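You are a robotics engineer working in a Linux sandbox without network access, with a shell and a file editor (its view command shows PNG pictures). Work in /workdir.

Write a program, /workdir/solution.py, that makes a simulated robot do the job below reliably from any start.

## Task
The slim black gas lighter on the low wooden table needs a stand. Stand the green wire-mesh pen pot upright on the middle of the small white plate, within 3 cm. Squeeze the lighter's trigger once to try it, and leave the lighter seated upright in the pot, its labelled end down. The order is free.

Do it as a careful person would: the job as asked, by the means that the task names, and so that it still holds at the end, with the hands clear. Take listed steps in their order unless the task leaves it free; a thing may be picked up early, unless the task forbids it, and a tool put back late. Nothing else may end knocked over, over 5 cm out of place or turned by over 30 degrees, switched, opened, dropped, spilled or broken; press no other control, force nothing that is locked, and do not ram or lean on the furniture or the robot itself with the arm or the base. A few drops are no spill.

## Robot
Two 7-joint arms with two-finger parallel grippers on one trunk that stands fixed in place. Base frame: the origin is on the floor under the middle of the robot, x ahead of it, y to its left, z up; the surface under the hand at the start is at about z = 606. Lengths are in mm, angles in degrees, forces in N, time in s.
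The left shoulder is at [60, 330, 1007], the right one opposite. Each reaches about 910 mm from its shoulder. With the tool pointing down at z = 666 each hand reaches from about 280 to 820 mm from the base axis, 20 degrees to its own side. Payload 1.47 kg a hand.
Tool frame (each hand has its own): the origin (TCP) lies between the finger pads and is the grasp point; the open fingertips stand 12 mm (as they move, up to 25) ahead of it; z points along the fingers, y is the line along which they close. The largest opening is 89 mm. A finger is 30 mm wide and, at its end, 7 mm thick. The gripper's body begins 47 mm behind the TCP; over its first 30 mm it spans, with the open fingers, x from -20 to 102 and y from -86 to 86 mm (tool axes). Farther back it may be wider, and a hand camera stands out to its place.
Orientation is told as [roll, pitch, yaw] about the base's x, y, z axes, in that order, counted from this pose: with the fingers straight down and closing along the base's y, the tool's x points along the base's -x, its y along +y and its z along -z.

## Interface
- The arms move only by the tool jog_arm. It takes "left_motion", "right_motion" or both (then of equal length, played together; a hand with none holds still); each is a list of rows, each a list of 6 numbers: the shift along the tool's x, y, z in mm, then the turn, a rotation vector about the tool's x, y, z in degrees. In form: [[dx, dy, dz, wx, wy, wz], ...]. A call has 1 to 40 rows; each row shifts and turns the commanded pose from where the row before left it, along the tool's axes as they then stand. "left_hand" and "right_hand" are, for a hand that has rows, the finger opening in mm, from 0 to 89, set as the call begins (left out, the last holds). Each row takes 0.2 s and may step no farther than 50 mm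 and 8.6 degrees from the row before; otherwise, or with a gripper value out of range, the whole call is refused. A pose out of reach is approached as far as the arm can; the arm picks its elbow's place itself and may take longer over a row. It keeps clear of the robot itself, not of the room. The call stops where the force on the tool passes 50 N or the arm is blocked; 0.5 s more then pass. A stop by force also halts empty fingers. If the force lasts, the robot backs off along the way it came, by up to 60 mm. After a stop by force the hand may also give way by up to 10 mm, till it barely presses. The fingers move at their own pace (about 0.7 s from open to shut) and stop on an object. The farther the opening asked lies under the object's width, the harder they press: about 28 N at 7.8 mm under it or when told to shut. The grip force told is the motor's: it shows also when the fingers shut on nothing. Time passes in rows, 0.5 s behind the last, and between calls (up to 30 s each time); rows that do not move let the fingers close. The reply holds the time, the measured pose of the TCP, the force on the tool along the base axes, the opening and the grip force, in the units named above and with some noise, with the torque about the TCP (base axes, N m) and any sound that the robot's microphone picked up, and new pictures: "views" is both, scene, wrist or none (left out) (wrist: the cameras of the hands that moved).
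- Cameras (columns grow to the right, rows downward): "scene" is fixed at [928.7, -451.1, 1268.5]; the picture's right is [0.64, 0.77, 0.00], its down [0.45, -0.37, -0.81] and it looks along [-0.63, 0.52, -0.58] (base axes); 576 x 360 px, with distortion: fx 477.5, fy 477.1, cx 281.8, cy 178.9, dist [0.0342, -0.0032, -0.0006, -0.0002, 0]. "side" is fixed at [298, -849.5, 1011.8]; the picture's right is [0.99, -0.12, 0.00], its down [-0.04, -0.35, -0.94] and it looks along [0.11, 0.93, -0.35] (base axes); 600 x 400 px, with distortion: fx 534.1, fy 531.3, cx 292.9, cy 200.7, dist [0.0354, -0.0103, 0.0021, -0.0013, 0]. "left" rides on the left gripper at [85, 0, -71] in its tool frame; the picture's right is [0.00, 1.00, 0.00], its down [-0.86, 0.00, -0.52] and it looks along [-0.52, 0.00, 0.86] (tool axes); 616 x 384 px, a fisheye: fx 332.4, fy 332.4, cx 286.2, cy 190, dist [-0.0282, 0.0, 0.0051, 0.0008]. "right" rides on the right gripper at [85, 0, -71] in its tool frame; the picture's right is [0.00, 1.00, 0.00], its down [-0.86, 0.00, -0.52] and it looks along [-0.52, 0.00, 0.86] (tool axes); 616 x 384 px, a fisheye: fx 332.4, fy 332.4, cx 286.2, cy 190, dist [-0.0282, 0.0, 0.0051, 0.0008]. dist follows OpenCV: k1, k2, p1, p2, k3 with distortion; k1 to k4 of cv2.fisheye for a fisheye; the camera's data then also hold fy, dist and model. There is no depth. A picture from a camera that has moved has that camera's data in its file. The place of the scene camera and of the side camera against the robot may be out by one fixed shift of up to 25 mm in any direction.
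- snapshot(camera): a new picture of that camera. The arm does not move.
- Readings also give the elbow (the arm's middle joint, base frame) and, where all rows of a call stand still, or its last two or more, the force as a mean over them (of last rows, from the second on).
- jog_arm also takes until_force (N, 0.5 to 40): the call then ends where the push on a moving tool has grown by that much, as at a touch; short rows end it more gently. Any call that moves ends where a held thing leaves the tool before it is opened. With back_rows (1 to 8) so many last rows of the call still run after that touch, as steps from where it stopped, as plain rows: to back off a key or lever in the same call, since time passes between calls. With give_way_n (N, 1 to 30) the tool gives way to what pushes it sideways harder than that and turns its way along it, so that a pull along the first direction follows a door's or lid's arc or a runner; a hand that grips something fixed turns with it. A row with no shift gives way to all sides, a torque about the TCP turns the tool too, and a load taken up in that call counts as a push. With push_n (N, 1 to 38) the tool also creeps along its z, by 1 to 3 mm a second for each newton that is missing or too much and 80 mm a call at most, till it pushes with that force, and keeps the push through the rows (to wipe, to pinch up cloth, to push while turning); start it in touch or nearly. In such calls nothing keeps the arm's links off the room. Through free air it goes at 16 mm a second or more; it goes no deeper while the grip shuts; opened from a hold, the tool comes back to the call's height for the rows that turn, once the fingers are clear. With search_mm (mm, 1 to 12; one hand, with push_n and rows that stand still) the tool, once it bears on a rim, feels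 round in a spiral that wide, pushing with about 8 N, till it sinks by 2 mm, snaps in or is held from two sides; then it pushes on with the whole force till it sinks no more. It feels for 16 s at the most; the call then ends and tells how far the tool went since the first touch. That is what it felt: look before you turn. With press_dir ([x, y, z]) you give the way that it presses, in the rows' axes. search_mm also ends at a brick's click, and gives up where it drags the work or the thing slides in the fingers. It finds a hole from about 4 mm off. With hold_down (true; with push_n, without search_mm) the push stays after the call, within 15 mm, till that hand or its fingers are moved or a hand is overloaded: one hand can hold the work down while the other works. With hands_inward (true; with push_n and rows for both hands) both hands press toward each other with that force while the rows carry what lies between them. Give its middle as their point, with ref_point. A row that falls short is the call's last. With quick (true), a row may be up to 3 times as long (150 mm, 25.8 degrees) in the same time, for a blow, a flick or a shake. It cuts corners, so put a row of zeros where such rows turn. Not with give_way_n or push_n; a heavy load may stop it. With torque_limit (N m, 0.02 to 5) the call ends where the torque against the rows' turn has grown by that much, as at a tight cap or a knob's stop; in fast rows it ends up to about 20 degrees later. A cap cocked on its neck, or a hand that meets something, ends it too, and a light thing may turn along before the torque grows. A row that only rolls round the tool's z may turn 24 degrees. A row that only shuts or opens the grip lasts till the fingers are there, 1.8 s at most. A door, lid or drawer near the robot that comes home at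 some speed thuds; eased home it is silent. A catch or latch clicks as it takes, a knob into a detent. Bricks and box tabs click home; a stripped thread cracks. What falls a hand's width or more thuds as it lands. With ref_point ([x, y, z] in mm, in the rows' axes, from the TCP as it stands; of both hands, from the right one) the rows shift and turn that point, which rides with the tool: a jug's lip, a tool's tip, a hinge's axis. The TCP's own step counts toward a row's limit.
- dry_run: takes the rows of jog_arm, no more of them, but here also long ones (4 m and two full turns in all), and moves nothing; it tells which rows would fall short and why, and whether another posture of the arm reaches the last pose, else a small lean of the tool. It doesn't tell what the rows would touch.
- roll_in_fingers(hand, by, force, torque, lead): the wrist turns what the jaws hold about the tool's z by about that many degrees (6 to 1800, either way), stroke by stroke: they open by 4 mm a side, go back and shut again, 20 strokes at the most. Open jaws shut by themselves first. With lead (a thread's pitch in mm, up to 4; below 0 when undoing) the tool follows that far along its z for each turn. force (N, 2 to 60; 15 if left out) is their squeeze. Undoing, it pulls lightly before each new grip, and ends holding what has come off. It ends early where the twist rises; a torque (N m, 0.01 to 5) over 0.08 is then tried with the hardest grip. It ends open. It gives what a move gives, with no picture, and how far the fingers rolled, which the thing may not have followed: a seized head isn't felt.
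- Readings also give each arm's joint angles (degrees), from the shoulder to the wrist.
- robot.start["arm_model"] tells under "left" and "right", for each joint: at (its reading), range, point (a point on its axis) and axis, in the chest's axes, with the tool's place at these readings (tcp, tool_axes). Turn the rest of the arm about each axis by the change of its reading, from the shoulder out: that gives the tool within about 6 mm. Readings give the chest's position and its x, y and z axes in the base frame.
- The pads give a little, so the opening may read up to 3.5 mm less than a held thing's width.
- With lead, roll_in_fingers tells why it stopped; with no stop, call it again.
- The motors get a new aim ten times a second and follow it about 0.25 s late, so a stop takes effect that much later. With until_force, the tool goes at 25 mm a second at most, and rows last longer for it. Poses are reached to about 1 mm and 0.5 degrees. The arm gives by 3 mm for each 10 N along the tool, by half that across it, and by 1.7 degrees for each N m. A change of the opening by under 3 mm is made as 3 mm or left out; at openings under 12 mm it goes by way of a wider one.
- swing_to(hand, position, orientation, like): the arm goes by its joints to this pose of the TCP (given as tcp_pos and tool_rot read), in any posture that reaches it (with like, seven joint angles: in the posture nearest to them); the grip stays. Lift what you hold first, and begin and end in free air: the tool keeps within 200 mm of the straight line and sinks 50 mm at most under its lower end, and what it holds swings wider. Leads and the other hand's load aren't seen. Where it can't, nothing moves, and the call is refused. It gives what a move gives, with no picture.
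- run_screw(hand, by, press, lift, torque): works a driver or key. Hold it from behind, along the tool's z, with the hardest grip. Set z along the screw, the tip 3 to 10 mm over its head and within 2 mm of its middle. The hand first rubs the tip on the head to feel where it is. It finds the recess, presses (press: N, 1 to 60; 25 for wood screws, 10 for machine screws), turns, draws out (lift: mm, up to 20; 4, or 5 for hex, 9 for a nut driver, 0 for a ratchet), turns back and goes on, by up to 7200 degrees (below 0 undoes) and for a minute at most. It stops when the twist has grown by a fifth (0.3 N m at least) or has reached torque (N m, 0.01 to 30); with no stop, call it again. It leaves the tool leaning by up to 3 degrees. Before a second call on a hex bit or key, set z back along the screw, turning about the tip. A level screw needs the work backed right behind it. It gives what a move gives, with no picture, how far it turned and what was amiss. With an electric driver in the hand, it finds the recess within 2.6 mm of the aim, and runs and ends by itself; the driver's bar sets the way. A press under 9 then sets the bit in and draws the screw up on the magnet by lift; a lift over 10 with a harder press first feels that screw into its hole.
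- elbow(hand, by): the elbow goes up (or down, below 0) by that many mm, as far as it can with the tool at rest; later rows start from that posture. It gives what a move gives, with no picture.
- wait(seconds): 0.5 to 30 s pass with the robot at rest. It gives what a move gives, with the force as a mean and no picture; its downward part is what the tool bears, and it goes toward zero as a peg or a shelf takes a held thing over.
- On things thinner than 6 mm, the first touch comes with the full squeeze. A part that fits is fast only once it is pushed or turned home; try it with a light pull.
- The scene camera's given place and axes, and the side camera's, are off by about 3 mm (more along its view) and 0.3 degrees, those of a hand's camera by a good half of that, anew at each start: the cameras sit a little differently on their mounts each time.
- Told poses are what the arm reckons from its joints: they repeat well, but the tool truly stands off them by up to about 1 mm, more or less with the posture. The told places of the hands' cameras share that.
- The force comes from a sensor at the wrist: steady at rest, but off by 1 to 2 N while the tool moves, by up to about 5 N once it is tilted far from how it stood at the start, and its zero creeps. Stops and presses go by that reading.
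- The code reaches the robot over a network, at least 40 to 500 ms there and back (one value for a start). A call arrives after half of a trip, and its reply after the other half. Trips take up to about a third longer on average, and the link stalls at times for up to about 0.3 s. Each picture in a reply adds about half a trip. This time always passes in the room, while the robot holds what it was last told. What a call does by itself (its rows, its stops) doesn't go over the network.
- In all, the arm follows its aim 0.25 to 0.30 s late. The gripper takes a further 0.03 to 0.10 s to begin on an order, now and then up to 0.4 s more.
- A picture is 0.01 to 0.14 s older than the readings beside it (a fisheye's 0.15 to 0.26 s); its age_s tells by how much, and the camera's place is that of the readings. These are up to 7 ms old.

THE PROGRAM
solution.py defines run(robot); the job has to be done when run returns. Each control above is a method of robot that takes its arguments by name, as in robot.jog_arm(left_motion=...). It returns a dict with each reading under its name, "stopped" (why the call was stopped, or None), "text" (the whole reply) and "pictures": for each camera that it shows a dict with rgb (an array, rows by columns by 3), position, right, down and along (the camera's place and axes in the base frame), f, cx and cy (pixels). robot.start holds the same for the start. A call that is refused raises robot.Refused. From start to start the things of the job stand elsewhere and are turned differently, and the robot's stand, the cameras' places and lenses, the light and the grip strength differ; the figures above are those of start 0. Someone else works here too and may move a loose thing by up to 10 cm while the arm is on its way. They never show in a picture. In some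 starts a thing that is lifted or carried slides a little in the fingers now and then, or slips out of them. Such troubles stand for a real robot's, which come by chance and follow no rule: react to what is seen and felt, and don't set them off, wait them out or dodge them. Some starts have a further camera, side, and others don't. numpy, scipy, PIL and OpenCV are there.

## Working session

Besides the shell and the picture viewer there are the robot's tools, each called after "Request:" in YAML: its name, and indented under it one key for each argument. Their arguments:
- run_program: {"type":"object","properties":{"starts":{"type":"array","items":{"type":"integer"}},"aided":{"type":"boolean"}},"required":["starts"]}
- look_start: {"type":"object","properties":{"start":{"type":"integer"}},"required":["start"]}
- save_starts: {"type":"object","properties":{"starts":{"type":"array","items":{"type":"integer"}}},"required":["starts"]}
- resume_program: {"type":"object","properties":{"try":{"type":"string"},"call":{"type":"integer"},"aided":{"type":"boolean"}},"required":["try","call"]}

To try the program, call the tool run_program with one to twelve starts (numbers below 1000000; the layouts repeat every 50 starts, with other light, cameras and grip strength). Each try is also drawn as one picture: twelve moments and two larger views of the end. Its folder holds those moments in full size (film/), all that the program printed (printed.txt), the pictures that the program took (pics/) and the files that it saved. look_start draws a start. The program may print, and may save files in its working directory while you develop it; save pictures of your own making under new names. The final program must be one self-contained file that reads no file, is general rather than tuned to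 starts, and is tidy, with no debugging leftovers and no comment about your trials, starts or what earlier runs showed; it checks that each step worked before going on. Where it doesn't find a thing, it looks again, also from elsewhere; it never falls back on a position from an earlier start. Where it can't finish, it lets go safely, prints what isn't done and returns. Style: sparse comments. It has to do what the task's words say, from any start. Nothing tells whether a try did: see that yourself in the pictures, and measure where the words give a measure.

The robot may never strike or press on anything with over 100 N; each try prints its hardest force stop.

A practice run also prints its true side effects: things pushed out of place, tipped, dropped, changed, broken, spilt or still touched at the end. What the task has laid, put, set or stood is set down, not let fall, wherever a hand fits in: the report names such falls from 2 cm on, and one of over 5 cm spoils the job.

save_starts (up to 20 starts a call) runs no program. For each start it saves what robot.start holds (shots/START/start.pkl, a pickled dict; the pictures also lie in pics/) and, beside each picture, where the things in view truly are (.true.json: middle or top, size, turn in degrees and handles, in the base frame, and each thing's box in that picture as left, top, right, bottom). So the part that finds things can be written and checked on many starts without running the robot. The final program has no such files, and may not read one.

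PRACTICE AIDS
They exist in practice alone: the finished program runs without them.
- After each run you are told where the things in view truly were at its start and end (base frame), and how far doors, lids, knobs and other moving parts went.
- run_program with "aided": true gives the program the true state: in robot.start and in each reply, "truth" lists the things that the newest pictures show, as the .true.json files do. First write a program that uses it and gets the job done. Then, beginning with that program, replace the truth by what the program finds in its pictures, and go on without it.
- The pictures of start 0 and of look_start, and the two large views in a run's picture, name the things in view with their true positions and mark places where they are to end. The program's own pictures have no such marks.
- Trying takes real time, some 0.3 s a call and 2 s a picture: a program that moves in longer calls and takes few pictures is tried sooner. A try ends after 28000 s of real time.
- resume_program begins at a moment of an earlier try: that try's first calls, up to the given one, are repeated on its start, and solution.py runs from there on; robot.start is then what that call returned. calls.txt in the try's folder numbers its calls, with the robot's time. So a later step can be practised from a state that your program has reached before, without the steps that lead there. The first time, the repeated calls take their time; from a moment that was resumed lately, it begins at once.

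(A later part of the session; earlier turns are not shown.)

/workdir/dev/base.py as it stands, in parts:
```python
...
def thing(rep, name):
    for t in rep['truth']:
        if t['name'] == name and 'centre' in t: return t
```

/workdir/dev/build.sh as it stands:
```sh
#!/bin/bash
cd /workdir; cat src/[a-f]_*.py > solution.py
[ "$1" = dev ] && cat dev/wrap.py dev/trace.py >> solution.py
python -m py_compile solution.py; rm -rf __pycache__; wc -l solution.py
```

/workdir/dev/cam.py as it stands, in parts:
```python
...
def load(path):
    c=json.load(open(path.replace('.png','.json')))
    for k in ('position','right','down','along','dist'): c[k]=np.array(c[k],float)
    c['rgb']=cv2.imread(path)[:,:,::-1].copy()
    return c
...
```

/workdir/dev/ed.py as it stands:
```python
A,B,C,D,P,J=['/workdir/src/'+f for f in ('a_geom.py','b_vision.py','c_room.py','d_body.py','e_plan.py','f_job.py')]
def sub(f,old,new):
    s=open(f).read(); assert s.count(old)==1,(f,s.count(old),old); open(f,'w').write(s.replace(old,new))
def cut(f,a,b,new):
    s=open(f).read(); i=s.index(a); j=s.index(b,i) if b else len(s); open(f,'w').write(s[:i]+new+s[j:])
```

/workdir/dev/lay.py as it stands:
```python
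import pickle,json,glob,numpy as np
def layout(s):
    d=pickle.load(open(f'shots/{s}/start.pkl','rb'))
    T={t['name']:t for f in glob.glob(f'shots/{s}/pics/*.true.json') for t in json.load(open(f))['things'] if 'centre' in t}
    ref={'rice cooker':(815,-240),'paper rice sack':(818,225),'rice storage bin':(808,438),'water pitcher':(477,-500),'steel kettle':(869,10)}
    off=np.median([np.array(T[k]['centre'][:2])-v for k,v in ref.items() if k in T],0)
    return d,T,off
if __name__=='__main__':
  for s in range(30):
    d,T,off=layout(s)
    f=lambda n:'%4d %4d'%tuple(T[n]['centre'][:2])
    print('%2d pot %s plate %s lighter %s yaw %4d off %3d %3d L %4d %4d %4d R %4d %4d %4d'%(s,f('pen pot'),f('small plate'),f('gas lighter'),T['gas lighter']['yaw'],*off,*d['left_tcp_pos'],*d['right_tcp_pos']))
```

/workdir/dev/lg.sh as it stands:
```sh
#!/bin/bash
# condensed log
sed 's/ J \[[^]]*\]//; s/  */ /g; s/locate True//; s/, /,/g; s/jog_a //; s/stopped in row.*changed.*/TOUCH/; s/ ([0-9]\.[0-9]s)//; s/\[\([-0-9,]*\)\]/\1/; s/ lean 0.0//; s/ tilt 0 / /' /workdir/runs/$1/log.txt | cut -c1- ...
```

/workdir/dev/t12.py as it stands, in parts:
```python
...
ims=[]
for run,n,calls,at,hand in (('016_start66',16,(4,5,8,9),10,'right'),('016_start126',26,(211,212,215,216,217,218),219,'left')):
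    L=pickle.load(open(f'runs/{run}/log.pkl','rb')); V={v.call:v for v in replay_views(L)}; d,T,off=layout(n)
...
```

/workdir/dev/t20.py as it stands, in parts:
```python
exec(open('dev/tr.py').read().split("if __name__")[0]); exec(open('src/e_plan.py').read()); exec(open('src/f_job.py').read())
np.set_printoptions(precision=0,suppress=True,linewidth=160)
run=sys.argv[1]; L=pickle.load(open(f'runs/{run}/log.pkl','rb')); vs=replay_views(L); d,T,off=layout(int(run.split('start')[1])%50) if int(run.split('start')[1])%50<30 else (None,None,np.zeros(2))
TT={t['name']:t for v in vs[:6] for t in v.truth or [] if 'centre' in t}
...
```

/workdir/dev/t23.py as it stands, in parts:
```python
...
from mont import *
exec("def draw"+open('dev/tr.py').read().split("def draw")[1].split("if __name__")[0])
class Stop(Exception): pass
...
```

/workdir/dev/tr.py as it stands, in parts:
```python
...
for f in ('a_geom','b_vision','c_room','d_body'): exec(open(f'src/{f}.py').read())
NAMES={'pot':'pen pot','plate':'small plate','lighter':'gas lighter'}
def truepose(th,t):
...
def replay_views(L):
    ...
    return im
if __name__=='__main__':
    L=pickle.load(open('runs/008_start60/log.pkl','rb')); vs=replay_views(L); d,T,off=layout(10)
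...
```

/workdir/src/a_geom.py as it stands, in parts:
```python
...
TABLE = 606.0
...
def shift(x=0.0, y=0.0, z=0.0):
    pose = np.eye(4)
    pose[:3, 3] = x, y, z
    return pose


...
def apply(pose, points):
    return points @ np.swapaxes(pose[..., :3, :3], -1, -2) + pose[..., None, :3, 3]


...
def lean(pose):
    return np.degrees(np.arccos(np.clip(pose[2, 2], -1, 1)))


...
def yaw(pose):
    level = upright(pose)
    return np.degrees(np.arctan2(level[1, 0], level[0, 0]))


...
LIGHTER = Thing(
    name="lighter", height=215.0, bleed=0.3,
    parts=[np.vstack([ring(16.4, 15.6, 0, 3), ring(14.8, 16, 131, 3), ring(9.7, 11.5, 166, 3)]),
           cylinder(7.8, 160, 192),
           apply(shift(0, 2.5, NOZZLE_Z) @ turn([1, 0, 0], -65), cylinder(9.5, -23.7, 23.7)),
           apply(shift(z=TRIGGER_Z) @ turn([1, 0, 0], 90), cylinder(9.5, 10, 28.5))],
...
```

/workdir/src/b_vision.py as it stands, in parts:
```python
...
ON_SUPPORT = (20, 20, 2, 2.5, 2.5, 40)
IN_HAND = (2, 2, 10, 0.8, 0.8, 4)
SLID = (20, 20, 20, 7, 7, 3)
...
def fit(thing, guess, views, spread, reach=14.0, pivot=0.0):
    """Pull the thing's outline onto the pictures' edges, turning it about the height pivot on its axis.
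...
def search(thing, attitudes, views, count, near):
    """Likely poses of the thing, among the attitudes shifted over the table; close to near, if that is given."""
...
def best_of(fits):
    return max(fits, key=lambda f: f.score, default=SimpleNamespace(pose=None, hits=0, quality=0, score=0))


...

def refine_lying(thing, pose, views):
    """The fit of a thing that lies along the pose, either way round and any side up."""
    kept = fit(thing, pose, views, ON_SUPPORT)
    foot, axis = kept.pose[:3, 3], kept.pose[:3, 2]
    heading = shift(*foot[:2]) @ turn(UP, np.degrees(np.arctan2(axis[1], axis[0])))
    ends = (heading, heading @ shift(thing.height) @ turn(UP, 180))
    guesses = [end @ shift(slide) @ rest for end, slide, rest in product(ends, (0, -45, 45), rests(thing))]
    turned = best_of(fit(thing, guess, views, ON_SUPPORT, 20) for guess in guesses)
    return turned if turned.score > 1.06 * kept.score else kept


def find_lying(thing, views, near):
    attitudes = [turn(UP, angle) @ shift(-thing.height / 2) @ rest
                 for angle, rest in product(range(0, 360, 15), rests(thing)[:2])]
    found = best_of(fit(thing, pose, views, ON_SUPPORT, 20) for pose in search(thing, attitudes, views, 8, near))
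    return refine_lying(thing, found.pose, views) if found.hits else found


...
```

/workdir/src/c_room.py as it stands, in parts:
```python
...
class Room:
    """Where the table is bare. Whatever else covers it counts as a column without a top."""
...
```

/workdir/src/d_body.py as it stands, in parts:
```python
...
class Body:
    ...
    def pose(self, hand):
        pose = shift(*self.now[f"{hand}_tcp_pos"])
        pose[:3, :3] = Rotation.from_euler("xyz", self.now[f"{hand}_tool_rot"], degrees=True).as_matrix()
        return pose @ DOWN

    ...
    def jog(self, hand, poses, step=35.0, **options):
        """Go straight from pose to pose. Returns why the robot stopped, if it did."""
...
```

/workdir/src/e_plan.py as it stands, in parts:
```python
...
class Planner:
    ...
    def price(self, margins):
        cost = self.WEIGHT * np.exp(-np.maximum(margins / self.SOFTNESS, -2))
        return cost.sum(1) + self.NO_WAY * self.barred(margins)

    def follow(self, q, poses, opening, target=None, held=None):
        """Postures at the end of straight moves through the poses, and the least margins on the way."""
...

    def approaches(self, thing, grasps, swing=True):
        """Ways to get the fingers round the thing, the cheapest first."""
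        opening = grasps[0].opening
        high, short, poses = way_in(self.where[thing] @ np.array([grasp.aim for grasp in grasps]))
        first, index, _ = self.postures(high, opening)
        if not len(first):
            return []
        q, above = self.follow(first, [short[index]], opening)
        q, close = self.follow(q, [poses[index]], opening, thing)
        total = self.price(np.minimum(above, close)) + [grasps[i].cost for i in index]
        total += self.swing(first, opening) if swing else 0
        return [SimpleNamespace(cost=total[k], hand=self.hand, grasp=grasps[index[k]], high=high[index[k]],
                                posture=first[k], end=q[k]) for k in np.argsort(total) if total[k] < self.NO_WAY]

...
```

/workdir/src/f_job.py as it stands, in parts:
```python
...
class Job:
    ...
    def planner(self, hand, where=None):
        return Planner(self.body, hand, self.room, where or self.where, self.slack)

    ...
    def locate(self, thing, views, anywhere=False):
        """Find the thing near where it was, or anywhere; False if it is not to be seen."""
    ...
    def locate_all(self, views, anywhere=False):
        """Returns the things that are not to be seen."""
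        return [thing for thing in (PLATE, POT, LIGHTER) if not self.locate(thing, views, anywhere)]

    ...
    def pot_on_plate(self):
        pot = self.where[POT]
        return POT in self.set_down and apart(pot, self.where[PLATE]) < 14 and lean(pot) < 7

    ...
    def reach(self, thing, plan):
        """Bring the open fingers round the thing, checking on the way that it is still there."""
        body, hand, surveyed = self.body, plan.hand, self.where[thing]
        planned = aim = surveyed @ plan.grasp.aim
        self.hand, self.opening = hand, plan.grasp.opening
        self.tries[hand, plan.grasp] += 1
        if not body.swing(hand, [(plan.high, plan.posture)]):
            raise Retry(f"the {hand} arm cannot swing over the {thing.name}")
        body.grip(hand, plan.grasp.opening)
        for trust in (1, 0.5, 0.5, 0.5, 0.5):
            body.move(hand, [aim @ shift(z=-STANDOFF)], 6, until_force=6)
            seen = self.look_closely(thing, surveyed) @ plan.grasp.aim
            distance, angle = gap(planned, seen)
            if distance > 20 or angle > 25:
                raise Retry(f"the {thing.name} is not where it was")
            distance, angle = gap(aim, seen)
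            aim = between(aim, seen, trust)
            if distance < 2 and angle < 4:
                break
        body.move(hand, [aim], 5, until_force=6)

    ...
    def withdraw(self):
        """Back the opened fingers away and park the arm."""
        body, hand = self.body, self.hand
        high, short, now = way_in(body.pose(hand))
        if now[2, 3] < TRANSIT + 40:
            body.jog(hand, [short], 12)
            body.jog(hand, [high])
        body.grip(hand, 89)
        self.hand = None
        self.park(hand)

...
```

```bash
cd /workdir; dev/lg.sh 022_start126 130 | awk '/HOOK topple/{f=1} /HOOK lean/{f=0} f' | grep -v -E "^ +(plate|pot) at" | cut -c1-125
```

```text
HOOK topple
 #46 t92 l 474,170,820 w 21.6 F [0.0,0.0,-1.4]
 #47 t94 l 473,119,820 w 21.6 F [0.3,0.0,-1.1]
 fit_load False2 lighter at 474,118,732 lean 0.4 | err [0.2,-0.8,-0.9] tilt 1 dyaw -1 best q0.81 n19 slid [1.3 0.6]
 #50 t96 l 472,119,821 w 21.6 F [0.2,0.0,-1.3]
 #51 t100 l 469,186,798 w 21.6 F [0.1,-0.1,-1.5]
 #52 t101 l 470,186,798 w 70.5 F [-0.2,-0.1,0.0]
Looking again: hook.
 #53 t103 l 468,206,855 w 69.9 F [0.0,0.0,0.0] heard: click
 #54 t105 l 467,205,885 w 70.5 F [-0.2,0.1,-0.1] the left forearm leant on something,up to 59 N stopped in row 3 (left hand):
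 #55 t107 l 467,205,885 w 88.9 F [0.0,0.0,-0.1]
 #56 t110 swing l 400,340,965 w 88.9 F [0.0,0.0,-0.3]
  lighter at 466,244,620 lean 91.4 | err [-0.3,-0.7,-2.1] tilt 91 dyaw -178 q0.69 h213 n103
 plan_pick lighter->None left cost 12.7 tilt 4
 #59 t121 swing l 471,226,920 w 88.9 F [0.3,-0.1,0.0]
 #60 t122 l 471,226,920 w 55.9 F [0.0,-0.2,-0.3]
 #61 t132 l 473,226,693 w 55.9 F [0.1,-0.1,-0.1]
 #62 t133 l 473,226,693 w 55.9 F [0.3,-0.2,-0.1]
  lighter at 466,243,627 lean 88.6 | err [-0.2,-1.6,4.5] tilt 91 dyaw -178 q0.63 h129 n25
  lighter at 465,243,626 lean 89.0 | err [-1.1,-1.5,4.0] tilt 91 dyaw -176 q0.65 h323 n25
 #65 t137 l 472,223,697 w 55.9 F [0.2,0.0,-0.2]
  lighter at 466,244,628 lean 88.0 | err [-0.3,-1.5,6.2] tilt 91 dyaw -176 q0.57 h121 n25
  lighter at 465,244,626 lean 88.9 | err [-1.2,-1.5,4.4] tilt 91 dyaw -175 q0.64 h320 n25
 #68 t143 l 470,222,637 w 55.9 F [-0.2,0.0,-0.4]
 #69 t144 l 470,222,637 w 35.1 F [-0.3,-0.2,0.5]
 #70 t149 l 472,160,711 w 0.0 F [0.5,0.0,-0.1] stopped in row 19 (left hand): the held thing left the tool; the commanded pos
Looking again: the lighter has slipped out of the fingers.
 #71 t150 l 472,160,711 w 55.9 F [0.3,-0.1,0.3]
 #72 t152 l 454,112,743 w 55.9 F [0.5,0.2,-0.2]
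 #73 t154 l 453,112,920 w 55.9 F [0.4,-0.2,0.0]
 #74 t156 l 453,112,920 w 88.9 F [0.4,0.0,-0.1]
 #75 t158 swing l 330,340,965 w 88.9 F [0.2,-0.3,-0.1]
  lighter at 484,234,622 lean 91.0 | err [-1.7,-1.7,-0.0] tilt 91 dyaw -177 q0.68 h190 n25
 plan_pick lighter->None left cost 13.6 tilt 17
 #78 t164 swing l 491,202,920 w 88.9 F [-0.1,0.1,-0.2]
 #79 t166 l 491,202,920 w 55.9 F [0.0,0.4,0.0]
 #80 t176 l 489,201,695 w 55.9 F [0.1,0.2,-0.3]
  lighter at 485,235,628 lean 88.4 | err [-0.7,-1.1,5.7] tilt 91 dyaw -176 q0.65 h111 n25
  lighter at 484,234,627 lean 88.8 | err [-2.0,-1.7,4.7] tilt 91 dyaw -176 q0.65 h287 n25
 #83 t180 l 491,199,697 w 55.9 F [-0.2,0.0,-0.3]
  lighter at 485,235,629 lean 88.0 | err [-0.6,-1.0,6.6] tilt 91 dyaw -176 q0.64 h115 n25
  lighter at 484,234,627 lean 88.9 | err [-1.9,-1.8,4.6] tilt 91 dyaw -175 q0.65 h291 n25
 #86 t186 l 486,185,639 w 55.9 F [0.3,0.4,0.1]
 #87 t188 l 486,185,639 w 36.4 F [-0.2,0.1,0.0]
 #88 t190 l 485,178,686 w 0.0 F [0.3,0.6,0.0] stopped in row 6 (left hand): the held thing left the tool; the commanded pose 
Looking again: the lighter has slipped out of the fingers.
 #89 t191 l 485,178,686 w 55.6 F [0.0,0.5,-0.2]
 #90 t193 l 487,182,745 w 55.6 F [0.2,0.2,-0.5]
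 #91 t195 l 487,182,920 w 55.6 F [0.2,0.3,-0.1]
 #92 t197 l 487,182,920 w 88.4 F [0.2,-0.1,-0.2]
 #93 t200 swing l 400,340,965 w 88.4 F [0.5,-0.3,-0.3]
  lighter at 469,226,620 lean 91.5 | err [0.3,-0.7,-2.4] tilt 91 dyaw -180 q0.70 h219 n25
 plan_pick lighter->None left cost 14.3 tilt 16
 #96 t207 swing l 472,225,920 w 88.4 F [-0.1,0.2,-0.3]
 #97 t209 l 472,225,920 w 55.6 F [0.0,0.4,0.0]
 #98 t219 l 470,226,692 w 55.6 F [0.1,0.1,-0.2]
 #99 t219 l 470,226,692 w 55.6 F [0.1,0.3,-0.2]
  lighter at 469,228,623 lean 90.0 | err [-0.4,1.1,1.4] tilt 91 dyaw -179 q0.68 h139 n25
  lighter at 468,227,623 lean 90.1 | err [-0.7,-0.1,1.3] tilt 91 dyaw -178 q0.68 h343 n25
 #102 t224 l 472,224,694 w 55.6 F [-0.1,0.2,-0.1]
  lighter at 469,228,625 lean 89.5 | err [-0.3,0.6,3.2] tilt 91 dyaw -177 q0.64 h132 n25
  lighter at 468,226,625 lean 89.8 | err [-0.7,-0.5,2.6] tilt 91 dyaw -176 q0.66 h337 n25
 #105 t229 l 470,208,638 w 55.6 F [-0.1,-0.2,-0.3]
 #106 t231 l 470,208,638 w 35.1 F [-0.3,0.1,0.3]
 #107 t237 l 453,106,715 w 34.8 F [0.8,0.1,-1.4]
 #108 t239 l 468,108,715 w 34.8 F [0.8,-0.1,-1.1]
 fit_load True2 lighter at 476,125,730 lean 7.0 | err [-1.4,-3.9,-1.1] tilt 7 dyaw 2 best q0.58 n19 slid [2.9 7.2]
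 #111 t241 swing r 510,-159,965 w 88.9 F [-0.5,-0.1,-1.0]
 #113 t243 swing r 401,-340,965 w 88.9 F [-0.3,-0.3,0.3]
 fit_load True3 lighter at 476,126,732 lean 7.6 | err [-2.1,-3.5,1.5] tilt 7 dyaw 1 best q0.71 n19 slid [2.9 7.7]
 #114 t245 l 466,106,714 w 34.8 F [1.0,-0.2,-1.4]
 fit_load False2 lighter at 473,121,733 lean 0.4 | err [-2.5,-4.2,-0.3] tilt 1 dyaw 2 best q0.63 n19 slid [2.3 7.5]
 #117 t248 l 467,106,707 w 34.8 F [0.6,-0.1,-1.0]
 #118 t250 l 467,106,695 w 34.8 F [0.6,0.2,0.2] TOUCH
 #119 t252 l 467,106,695 w 34.8 F [0.4,0.2,0.5] TOUCH
 #120 t253 l 467,106,695 w 55.9 F [0.7,0.1,-0.1]
 #121 t255 l 437,54,703 w 55.9 F [0.9,-0.1,-0.3]
 #122 t258 l 438,54,919 w 55.9 F [0.6,-0.1,0.2]
 #123 t259 l 438,54,919 w 88.9 F [0.7,-0.2,0.4]
 #124 t262 swing l 400,340,966 w 88.9 F [0.3,-0.2,-0.2]
  lighter at 475,126,713 lean 0.1 | err [-1.9,0.6,-0.6] dyaw 2 q0.82 h204 n8
 plan_pick lighter->pot right cost 1.6 tilt 0
 #127 t267 swing r 475,126,920 w 88.9 F [-0.4,-0.3,-0.3]
 #128 t269 r 475,126,920 w 52.0 F [-0.3,-0.3,-0.5]
 #129 t272 r 475,126,860 w 52.0 F [-0.3,0.0,-0.6]
  lighter at 476,128,714 lean 0.1 | err [-1.4,2.9,-0.4] dyaw 1 q0.73 h138 n8
  lighter at 475,127,713 lean 0.1 | err [-1.6,2.2,-0.5] dyaw 1 q0.80 h340 n8
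 #132 t277 r 476,127,799 w 52.0 F [-0.4,0.0,0.0]
 #133 t278 r 476,127,799 w 21.6 F [-0.4,-0.2,0.0]
 #134 t280 r 510,47,820 w 22.1 F [-0.5,0.7,1.8]
 fit_load True2 lighter at 512,58,716 lean 7.0 | err [-1.6,3.3,1.3] tilt 6 dyaw 0 best q0.70 n19 slid [18.4 6.9]
 #137 t284 swing l 510,250,965 w 88.9 F [0.0,0.1,-0.7]
 #139 t286 swing l 400,340,965 w 88.9 F [0.4,0.1,0.2]
 fit_load True3 lighter at 513,58,717 lean 7.0 | err [-1.2,3.3,2.0] tilt 6 dyaw 1 best q0.74 n19 slid [17.6 7. ]
Looking again: the lighter has slid in the fingers.
 fit_load False2 lighter at 512,58,717 lean 7.1 | err [-1.7,3.1,2.1] tilt 6 dyaw 0 best q0.71 n19 slid [17.5 7.2]
 #142 t290 r 518,71,821 w 22.1 F [-0.6,-0.2,-1.5]
 fit_load False2 lighter at 517,70,717 lean 0.3 | err [-1.0,2.9,1.3] tilt 1 dyaw -0 best q0.68 n19 slid [17.5 7.3]
 #145 t292 r 518,72,824 w 22.1 F [-1.3,-1.1,1.2]
 #146 t293 r 518,72,824 w 22.1 F [-0.3,-0.1,0.2] TOUCH
 #147 t294 r 518,72,824 w 52.5 F [-0.5,0.1,-0.3]
 #148 t296 r 520,78,883 w 52.5 F [-0.5,0.0,-0.4]
 #149 t298 r 520,79,920 w 52.5 F [-0.5,-0.2,-0.5]
 #150 t300 r 520,79,920 w 88.9 F [-0.4,-0.1,-0.5]
 #151 t303 swing r 399,-340,965 w 88.9 F [-0.2,-0.7,-0.4]
  lighter at 519,67,713 | err [-1.7,-0.4,-0.6] dyaw 2 q0.85 h205 n8
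 plan_pick lighter->pot right cost 1.7 tilt 0
 #154 t311 swing r 519,67,920 w 88.9 F [-0.2,-0.1,0.0]
 #155 t313 r 519,67,920 w 52.0 F [-0.4,-0.1,-0.2]
 #156 t316 r 519,66,860 w 52.0 F [-0.3,0.1,-0.3]
  lighter at 519,66,714 lean 0.1 | err [-2.0,-0.6,-0.5] dyaw 0 q0.78 h126 n8
  lighter at 519,66,713 lean 0.1 | err [-1.8,-0.5,-0.6] dyaw 1 q0.84 h330 n8
 #159 t320 r 520,67,800 w 52.0 F [-0.3,0.2,-0.1]
 #160 t322 r 520,67,800 w 21.6 F [-0.1,-0.2,-0.4]
 #161 t324 r 523,52,820 w 21.6 F [-0.5,0.1,-1.6]
 fit_load False2 lighter at 522,51,733 lean 0.2 | err [-1.5,-0.6,0.2] dyaw 1 best q0.66 n19 slid [0.5 1.3]
 #164 t328 r 558,-62,942 w 21.6 F [-0.6,-0.1,-1.6]
 fit_load False2 lighter at 557,-64,852 lean 0.6 | err [-2.7,0.2,2.8] tilt 1 dyaw 0 best q0.63 n19 slid [3.9 0.8]
 #167 t330 r 558,-64,946 w 21.6 F [-0.3,0.1,-1.3]
```

```bash
cd /workdir; python - <<'E'
exec(open('dev/ed.py').read())
sub(P,'''    def approaches(self, thing, grasps, swing=True):
''','''    def rise(self, high, opening):
        """The pose high, or one nearer the robot's middle if that keeps the arm clearer on its way up."""
        asides = np.array(list(product((0, 50), (0, 50, 100))))
        goals = np.array([shift(-back, -self.arm.side * inward) @ high for back, inward in asides])
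        _, least = self.follow(np.repeat(self.now, len(goals), 0), [goals], opening)
        return goals[np.argmin(self.price(least) + asides.sum(1) / 4)]

    def approaches(self, thing, grasps, swing=True):
''')
sub(J,"body.jog(hand, [high])","body.jog(hand, [self.planner(hand).rise(high, self.opening)])")
sub(J,"< 14 and lean(pot) < 7","< 14 and lean(pot) < 5")
sub(B,"IN_HAND = (","LYING = (20, 20, 0.5, 2.5, 2.5, 40)\nIN_HAND = (")
sub(B,"""    kept = fit(thing, pose, views, ON_SUPPORT)
""","""    settle = partial(fit, thing, views=views, spread=LYING, reach=20, pivot=0.4 * thing.height)
    kept = settle(pose)
""")
sub(B,"""    turned = best_of(fit(thing, guess, views, ON_SUPPORT, 20) for guess in guesses)
""","""    turned = best_of(map(settle, guesses))
""")
sub(B,"""    found = best_of(fit(thing, pose, views, ON_SUPPORT, 20) for pose in search(thing, attitudes, views, 8, near))
""","""    found = best_of(settle(thing, pose, views) for pose in search(thing, attitudes, views, 8, near))
""")
sub(B,"""    settle = partial(fit, thing, views=views, spread=LYING, reach=20, pivot=0.4 * thing.height)
    kept = settle(pose)
""","""    kept = settle(thing, pose, views)
""")
sub(B,"best_of(map(settle, guesses))","best_of(settle(thing, guess, views) for guess in guesses)")
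sub(B,"def refine_lying(","""def settle(thing, guess, views):
    return fit(thing, guess, views, LYING, 20, 0.4 * thing.height)


def refine_lying(""")
E
cat > dev/t24.py <<'E'
exec(open('dev/tr.py').read().split("if __name__")[0]); exec(open('src/e_plan.py').read()); exec(open('src/f_job.py').read())
np.set_printoptions(precision=1,suppress=True,linewidth=160)
for run in ('022_start126','022_start162','016_start126','016_start66'):
    L=pickle.load(open(f'runs/{run}/log.pkl','rb')); vs=replay_views(L)
    class R: start=L[0][2]
    j=Job(R); j.locate_all(vs[:6],True); j.room=Room(vs[:6],list(j.where.items()))
    if run=='022_start126':
        j.body.now=L[53][2]; p=j.planner('left'); h=j.body.pose('left'); h[2,3]=920
        for b,i in product((0,50),(0,50,100)):
            q,m=p.follow(p.now,[(shift(-b,-i)@h)[None]],70); print(b,i,m[0],p.price(m))
        print(p.rise(h,70)[:3,3])
    pairs=[(a,b) for a,b in zip(vs,vs[1:]) if b.call==a.call+1 and a.hand=='left' and b.hand=='right']; n=0; last=None
    for a,b in pairs:
        t=[x for v in (a,b) for x in v.truth or [] if x['name']=='gas lighter']
        if not t: continue
        t=t[0]
        if t['tilt']<70 or t['centre'][2]>640: j.where[LIGHTER]=shift(*t['centre'][:2],TABLE); continue
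        t0=time.time(); ok=j.locate(LIGHTER,[a,b]); P_=j.where[LIGHTER]
        print(run,a.call,ok,apply(P_,np.array([[0,2,107.5]]))[0]-t['centre'],'lean %.0f/%.0f dyaw %.0f'%(lean(P_),t['tilt'],(yaw(P_)-t['yaw']+180)%360-180),'%.1fs'%(time.time()-t0))
        n+=1
        if n>=11: break
E
python dev/t24.py
```

```text
0 0 [136.5 -64.2 249.  135.8 420.3  26.3   2.8 323.8 320.6  61.7] [1162.7]
0 50 [142.3 -31.7 249.1 144.9 371.7  27.    2.8 307.  307.4  52. ] [1162.7]
0 100 [135.    2.  238.2 150.  323.5  27.    2.9 286.9 294.1  38.4] [19.6]
50 0 [ 143.8 -107.1  249.1  110.5  412.6   19.1    1.2  314.8  327.2   58. ] [1163.]
50 50 [149.4 -86.8 249.1 126.4 363.1  20.5   1.9 293.1 313.2  58.2] [1162.9]
50 100 [140.  -45.9 238.4 139.  313.7  22.7   2.6 265.5 298.1  43.9] [1162.9]
[468.  106.2 920. ]
022_start126 57 True [-0.9 -1.1 -0.2] lean 92/91 dyaw -178 4.3s
022_start126 63 True [-0.2 -2.   0.5] lean 90/91 dyaw -178 0.8s
022_start126 66 True [-0.3 -2.1  0.7] lean 90/91 dyaw -178 0.7s
022_start126 76 True [-1.9 -1.8  0.2] lean 91/91 dyaw -179 0.8s
022_start126 81 True [-0.5 -1.5  1. ] lean 90/91 dyaw -178 0.8s
022_start126 84 True [-0.4 -1.5  1.4] lean 90/91 dyaw -178 0.8s
022_start126 94 True [-0.5 -1.2  0.8] lean 91/91 dyaw -178 0.8s
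022_start126 100 True [-0.6  0.6  1.2] lean 90/91 dyaw -177 0.8s
022_start126 103 True [-0.4  0.1  1.3] lean 90/91 dyaw -177 0.8s
022_start162 59 True [-1.1 -0.1 -1.3] lean 87/87 dyaw -1 3.8s
022_start162 64 True [-0.8  1.1 -1.6] lean 88/87 dyaw -2 0.7s
022_start162 67 True [-0.5  0.4 -1.5] lean 89/87 dyaw -2 0.7s
016_start126 97 False [100.   82.   85.5] lean 0/87 dyaw -128 3.9s
016_start126 101 True [ 0.3 -1.7 -1.5] lean 87/87 dyaw 0 3.9s
016_start126 105 True [-0.8 -0.7 -1.8] lean 88/87 dyaw -0 0.7s
016_start126 109 True [-2.1  5.4 -1.5] lean 87/87 dyaw 3 4.4s
016_start126 117 True [-0.9  0.2 -1.9] lean 89/87 dyaw 0 4.5s
016_start126 120 True [-0.8  0.5 -1.9] lean 89/87 dyaw 0 0.8s
016_start126 126 True [ 0.5 18.5 -0.9] lean 86/87 dyaw -172 4.5s
016_start126 131 True [-0.1 -0.9 -0.7] lean 86/87 dyaw -0 4.6s
016_start126 137 True [-5.3  7.8 -1. ] lean 87/87 dyaw 6 4.3s
016_start126 142 True [-0.6 -0.3  6.9] lean 84/87 dyaw 179 4.1s
016_start126 145 True [-1.  -0.7 -0.7] lean 86/87 dyaw -2 0.7s
016_start66 100 True [ 0.6  1.2 -0.7] lean 92/91 dyaw -179 3.8s
016_start66 106 True [ 0.6  1.2 -0.7] lean 92/91 dyaw -179 0.7s
016_start66 111 True [-1.9  8.5 -1.6] lean 94/91 dyaw -178 4.5s
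016_start66 117 True [-4.   1.2 11.8] lean 87/91 dyaw 92 0.7s
016_start66 122 True [-2.4 10.1 -0.3] lean 91/91 dyaw 179 0.7s
016_start66 128 True [-2.4 10.1 -0.3] lean 91/91 dyaw 179 0.7s
```

```bash
cd /workdir; (timeout 570 sh -c 'python dev/fake.py 50 53 60 61 68 76 77 78 79; python dev/ev.py llie,llean 62 52 57' > /tmp/a.txt 2>&1 & timeout 570 sh -c 'python dev/fake.py 51 54 57 63 66 69 72 74; python dev/ev.py lslide,pdrop,lmove 53 60' > /tmp/b.txt 2>&1; wait); cat /tmp/a.txt /tmp/b.txt | sed 's/Looking again: //g; s/has slipped out of the fingers/slip/; s/is not where it was/moved/g' | cut -c1-200
```

```text
50 pR15/4 lL30/9 lR52/3 | err 0 2 clicks 1 t129 cpu17 jm9  bin 13@0/b4 beaker 8@0/b17 wall 9@0/b22 OK 
53 pL0/1 lL60/26 lL62/3 | err 0 1 clicks 1 t127 cpu17 jm9  bin 15@59/b1 OK 
60 pR15/4 lL30/16 lL62/3 | err 1 1 clicks 1 t132 cpu15 jm10  bin 15@76/b0 wall 12@0/b23 OK 
61 pR0/1 lL15/2 lL52/3 | err 1 1 clicks 1 t118 cpu18 jm11  wall -1@0/b23 OK 
68 pL0/1 lL60/19 lR62/3 | err 0 2 clicks 1 t128 cpu17 jm10  OK 
76 pL0/1 lL0/2 lL52/3 | err 0 0 clicks 1 t120 cpu18 jm13  wall -3@0/b23 OK 
77 pR0/1 lL45/20 lL0/1 lL52/3 | err 0 1 clicks 1 t162 cpu25 jm5  bin 2@58/b1 OK 
78 pR15/3 lL30/16 lR0/2 lR44/7 | err 0 1 clicks 1 t156 cpu22 jm1 lJ7@0 OK 
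79 pR15/5 lL15/2 lL62/3 | err 0 1 clicks 1 t130 cpu18 jm9  OK 
62 pR0/1 lL15/18 lL45/5 lR15/2 lR52/4 | err 0 1 clicks 1 t188 cpu32 jm10  llie the lighter slip. OK 
52 pR0/1 lL30/4 lL15/5 lL15/2 lL52/3 | err 1 1 clicks 1 t189 cpu32 jm6  llie the lighter slip. OK 
57 pL0/1 lL30/6 lL30/30 lL0/1 lL52/3 | err 0 1 clicks 1 t201 cpu30 jm9  bin 3@111/b5 wall 8@109/b22 llie the lighter slip. OK 
62 pR0/1 lL15/18 lL23/2 lR52/4 | err 0 1 clicks 1 t133 cpu24 jm17  llean the lighter slip. OK 
52 pR0/1 lL30/4 lL28/3 lL62/3 | err 1 2 clicks 1 t145 cpu26 jm6  llean the lighter slip. OK 
57 pL0/1 lL30/6 lL23/1 lL62/3 | err 0 1 clicks 1 t146 cpu25 jm9  llean the lighter slip. OK 
51 pR15/8 lL15/4 lL52/3 | err 0 1 clicks 1 t113 cpu15 jm18  OK 
54 pR0/3 lL0/1 lL52/3 | err 0 1 clicks 1 t116 cpu16 jm13  OK 
57 pL0/1 lL30/6 lL62/3 | err 0 2 clicks 1 t129 cpu16 jm9  OK 
63 pL0/1 lL0/3 lL52/3 | err 0 0 clicks 1 t120 cpu17 jm11  wall 19@0/b23 OK 
66 pR0/1 lL15/2 lL52/3 | err 0 0 clicks 1 t129 cpu18 jm12  wall 4@0/b22 OK 
69 pR0/3 lL15/5 lL52/3 | err 1 2 clicks 1 t130 cpu16 jm13  OK 
72 pR15/4 lL15/2 lL52/3 | err 0 0 clicks 1 t131 cpu19 jm13  OK 
74 pR0/20 lL30/5 lL52/4 | err 0 2 clicks 1 t128 cpu17 jm9  pitcher 12@39/b48 OK 
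53 pL0/1 lL60/26 lR15/2 lL52/4 | err 0 5 clicks 1 t166 cpu28 jm9  bin 15@59/b1 lslide LEAN lighter 4 the lighter has slid in the fingers. OK 
60 pR15/4 lL30/16 lL15/2 lL62/3 | err 1 1 clicks 1 t168 cpu24 jm10  bin 15@76/b0 wall 12@0/b23 lslide the lighter has slid in the fingers. OK 
53 pL0/1 pR0/1 lL60/26 lR52/3 | err 0 1 clicks 1 t161 cpu20 jm9  bin 15@94/b1 pdrop the pot slip. OK 
60 pR15/4 pR15/4 lL30/16 lL62/3 | err 0 1 clicks 1 t158 cpu18 jm10  bin 15@102/b0 wall 12@0/b23 pdrop the pot slip. OK 
53 pL0/1 lL60/26 lL45/45 lR15/2 lR62/3 | err 0 2 clicks 1 t186 cpu26 jm9  bin -17@78/b4 beaker 20@78/b4 sack 16@96/b26 lmove the lighter moved. OK 
60 pR15/4 lL30/16 lL30/20 lL62/3 | err 1 1 clicks 1 t146 cpu19 jm10  wall 12@85/b22 lmove the lighter moved. OK 
```

```bash
cd /workdir; dev/build.sh dev
```

```text
1368 solution.py
```

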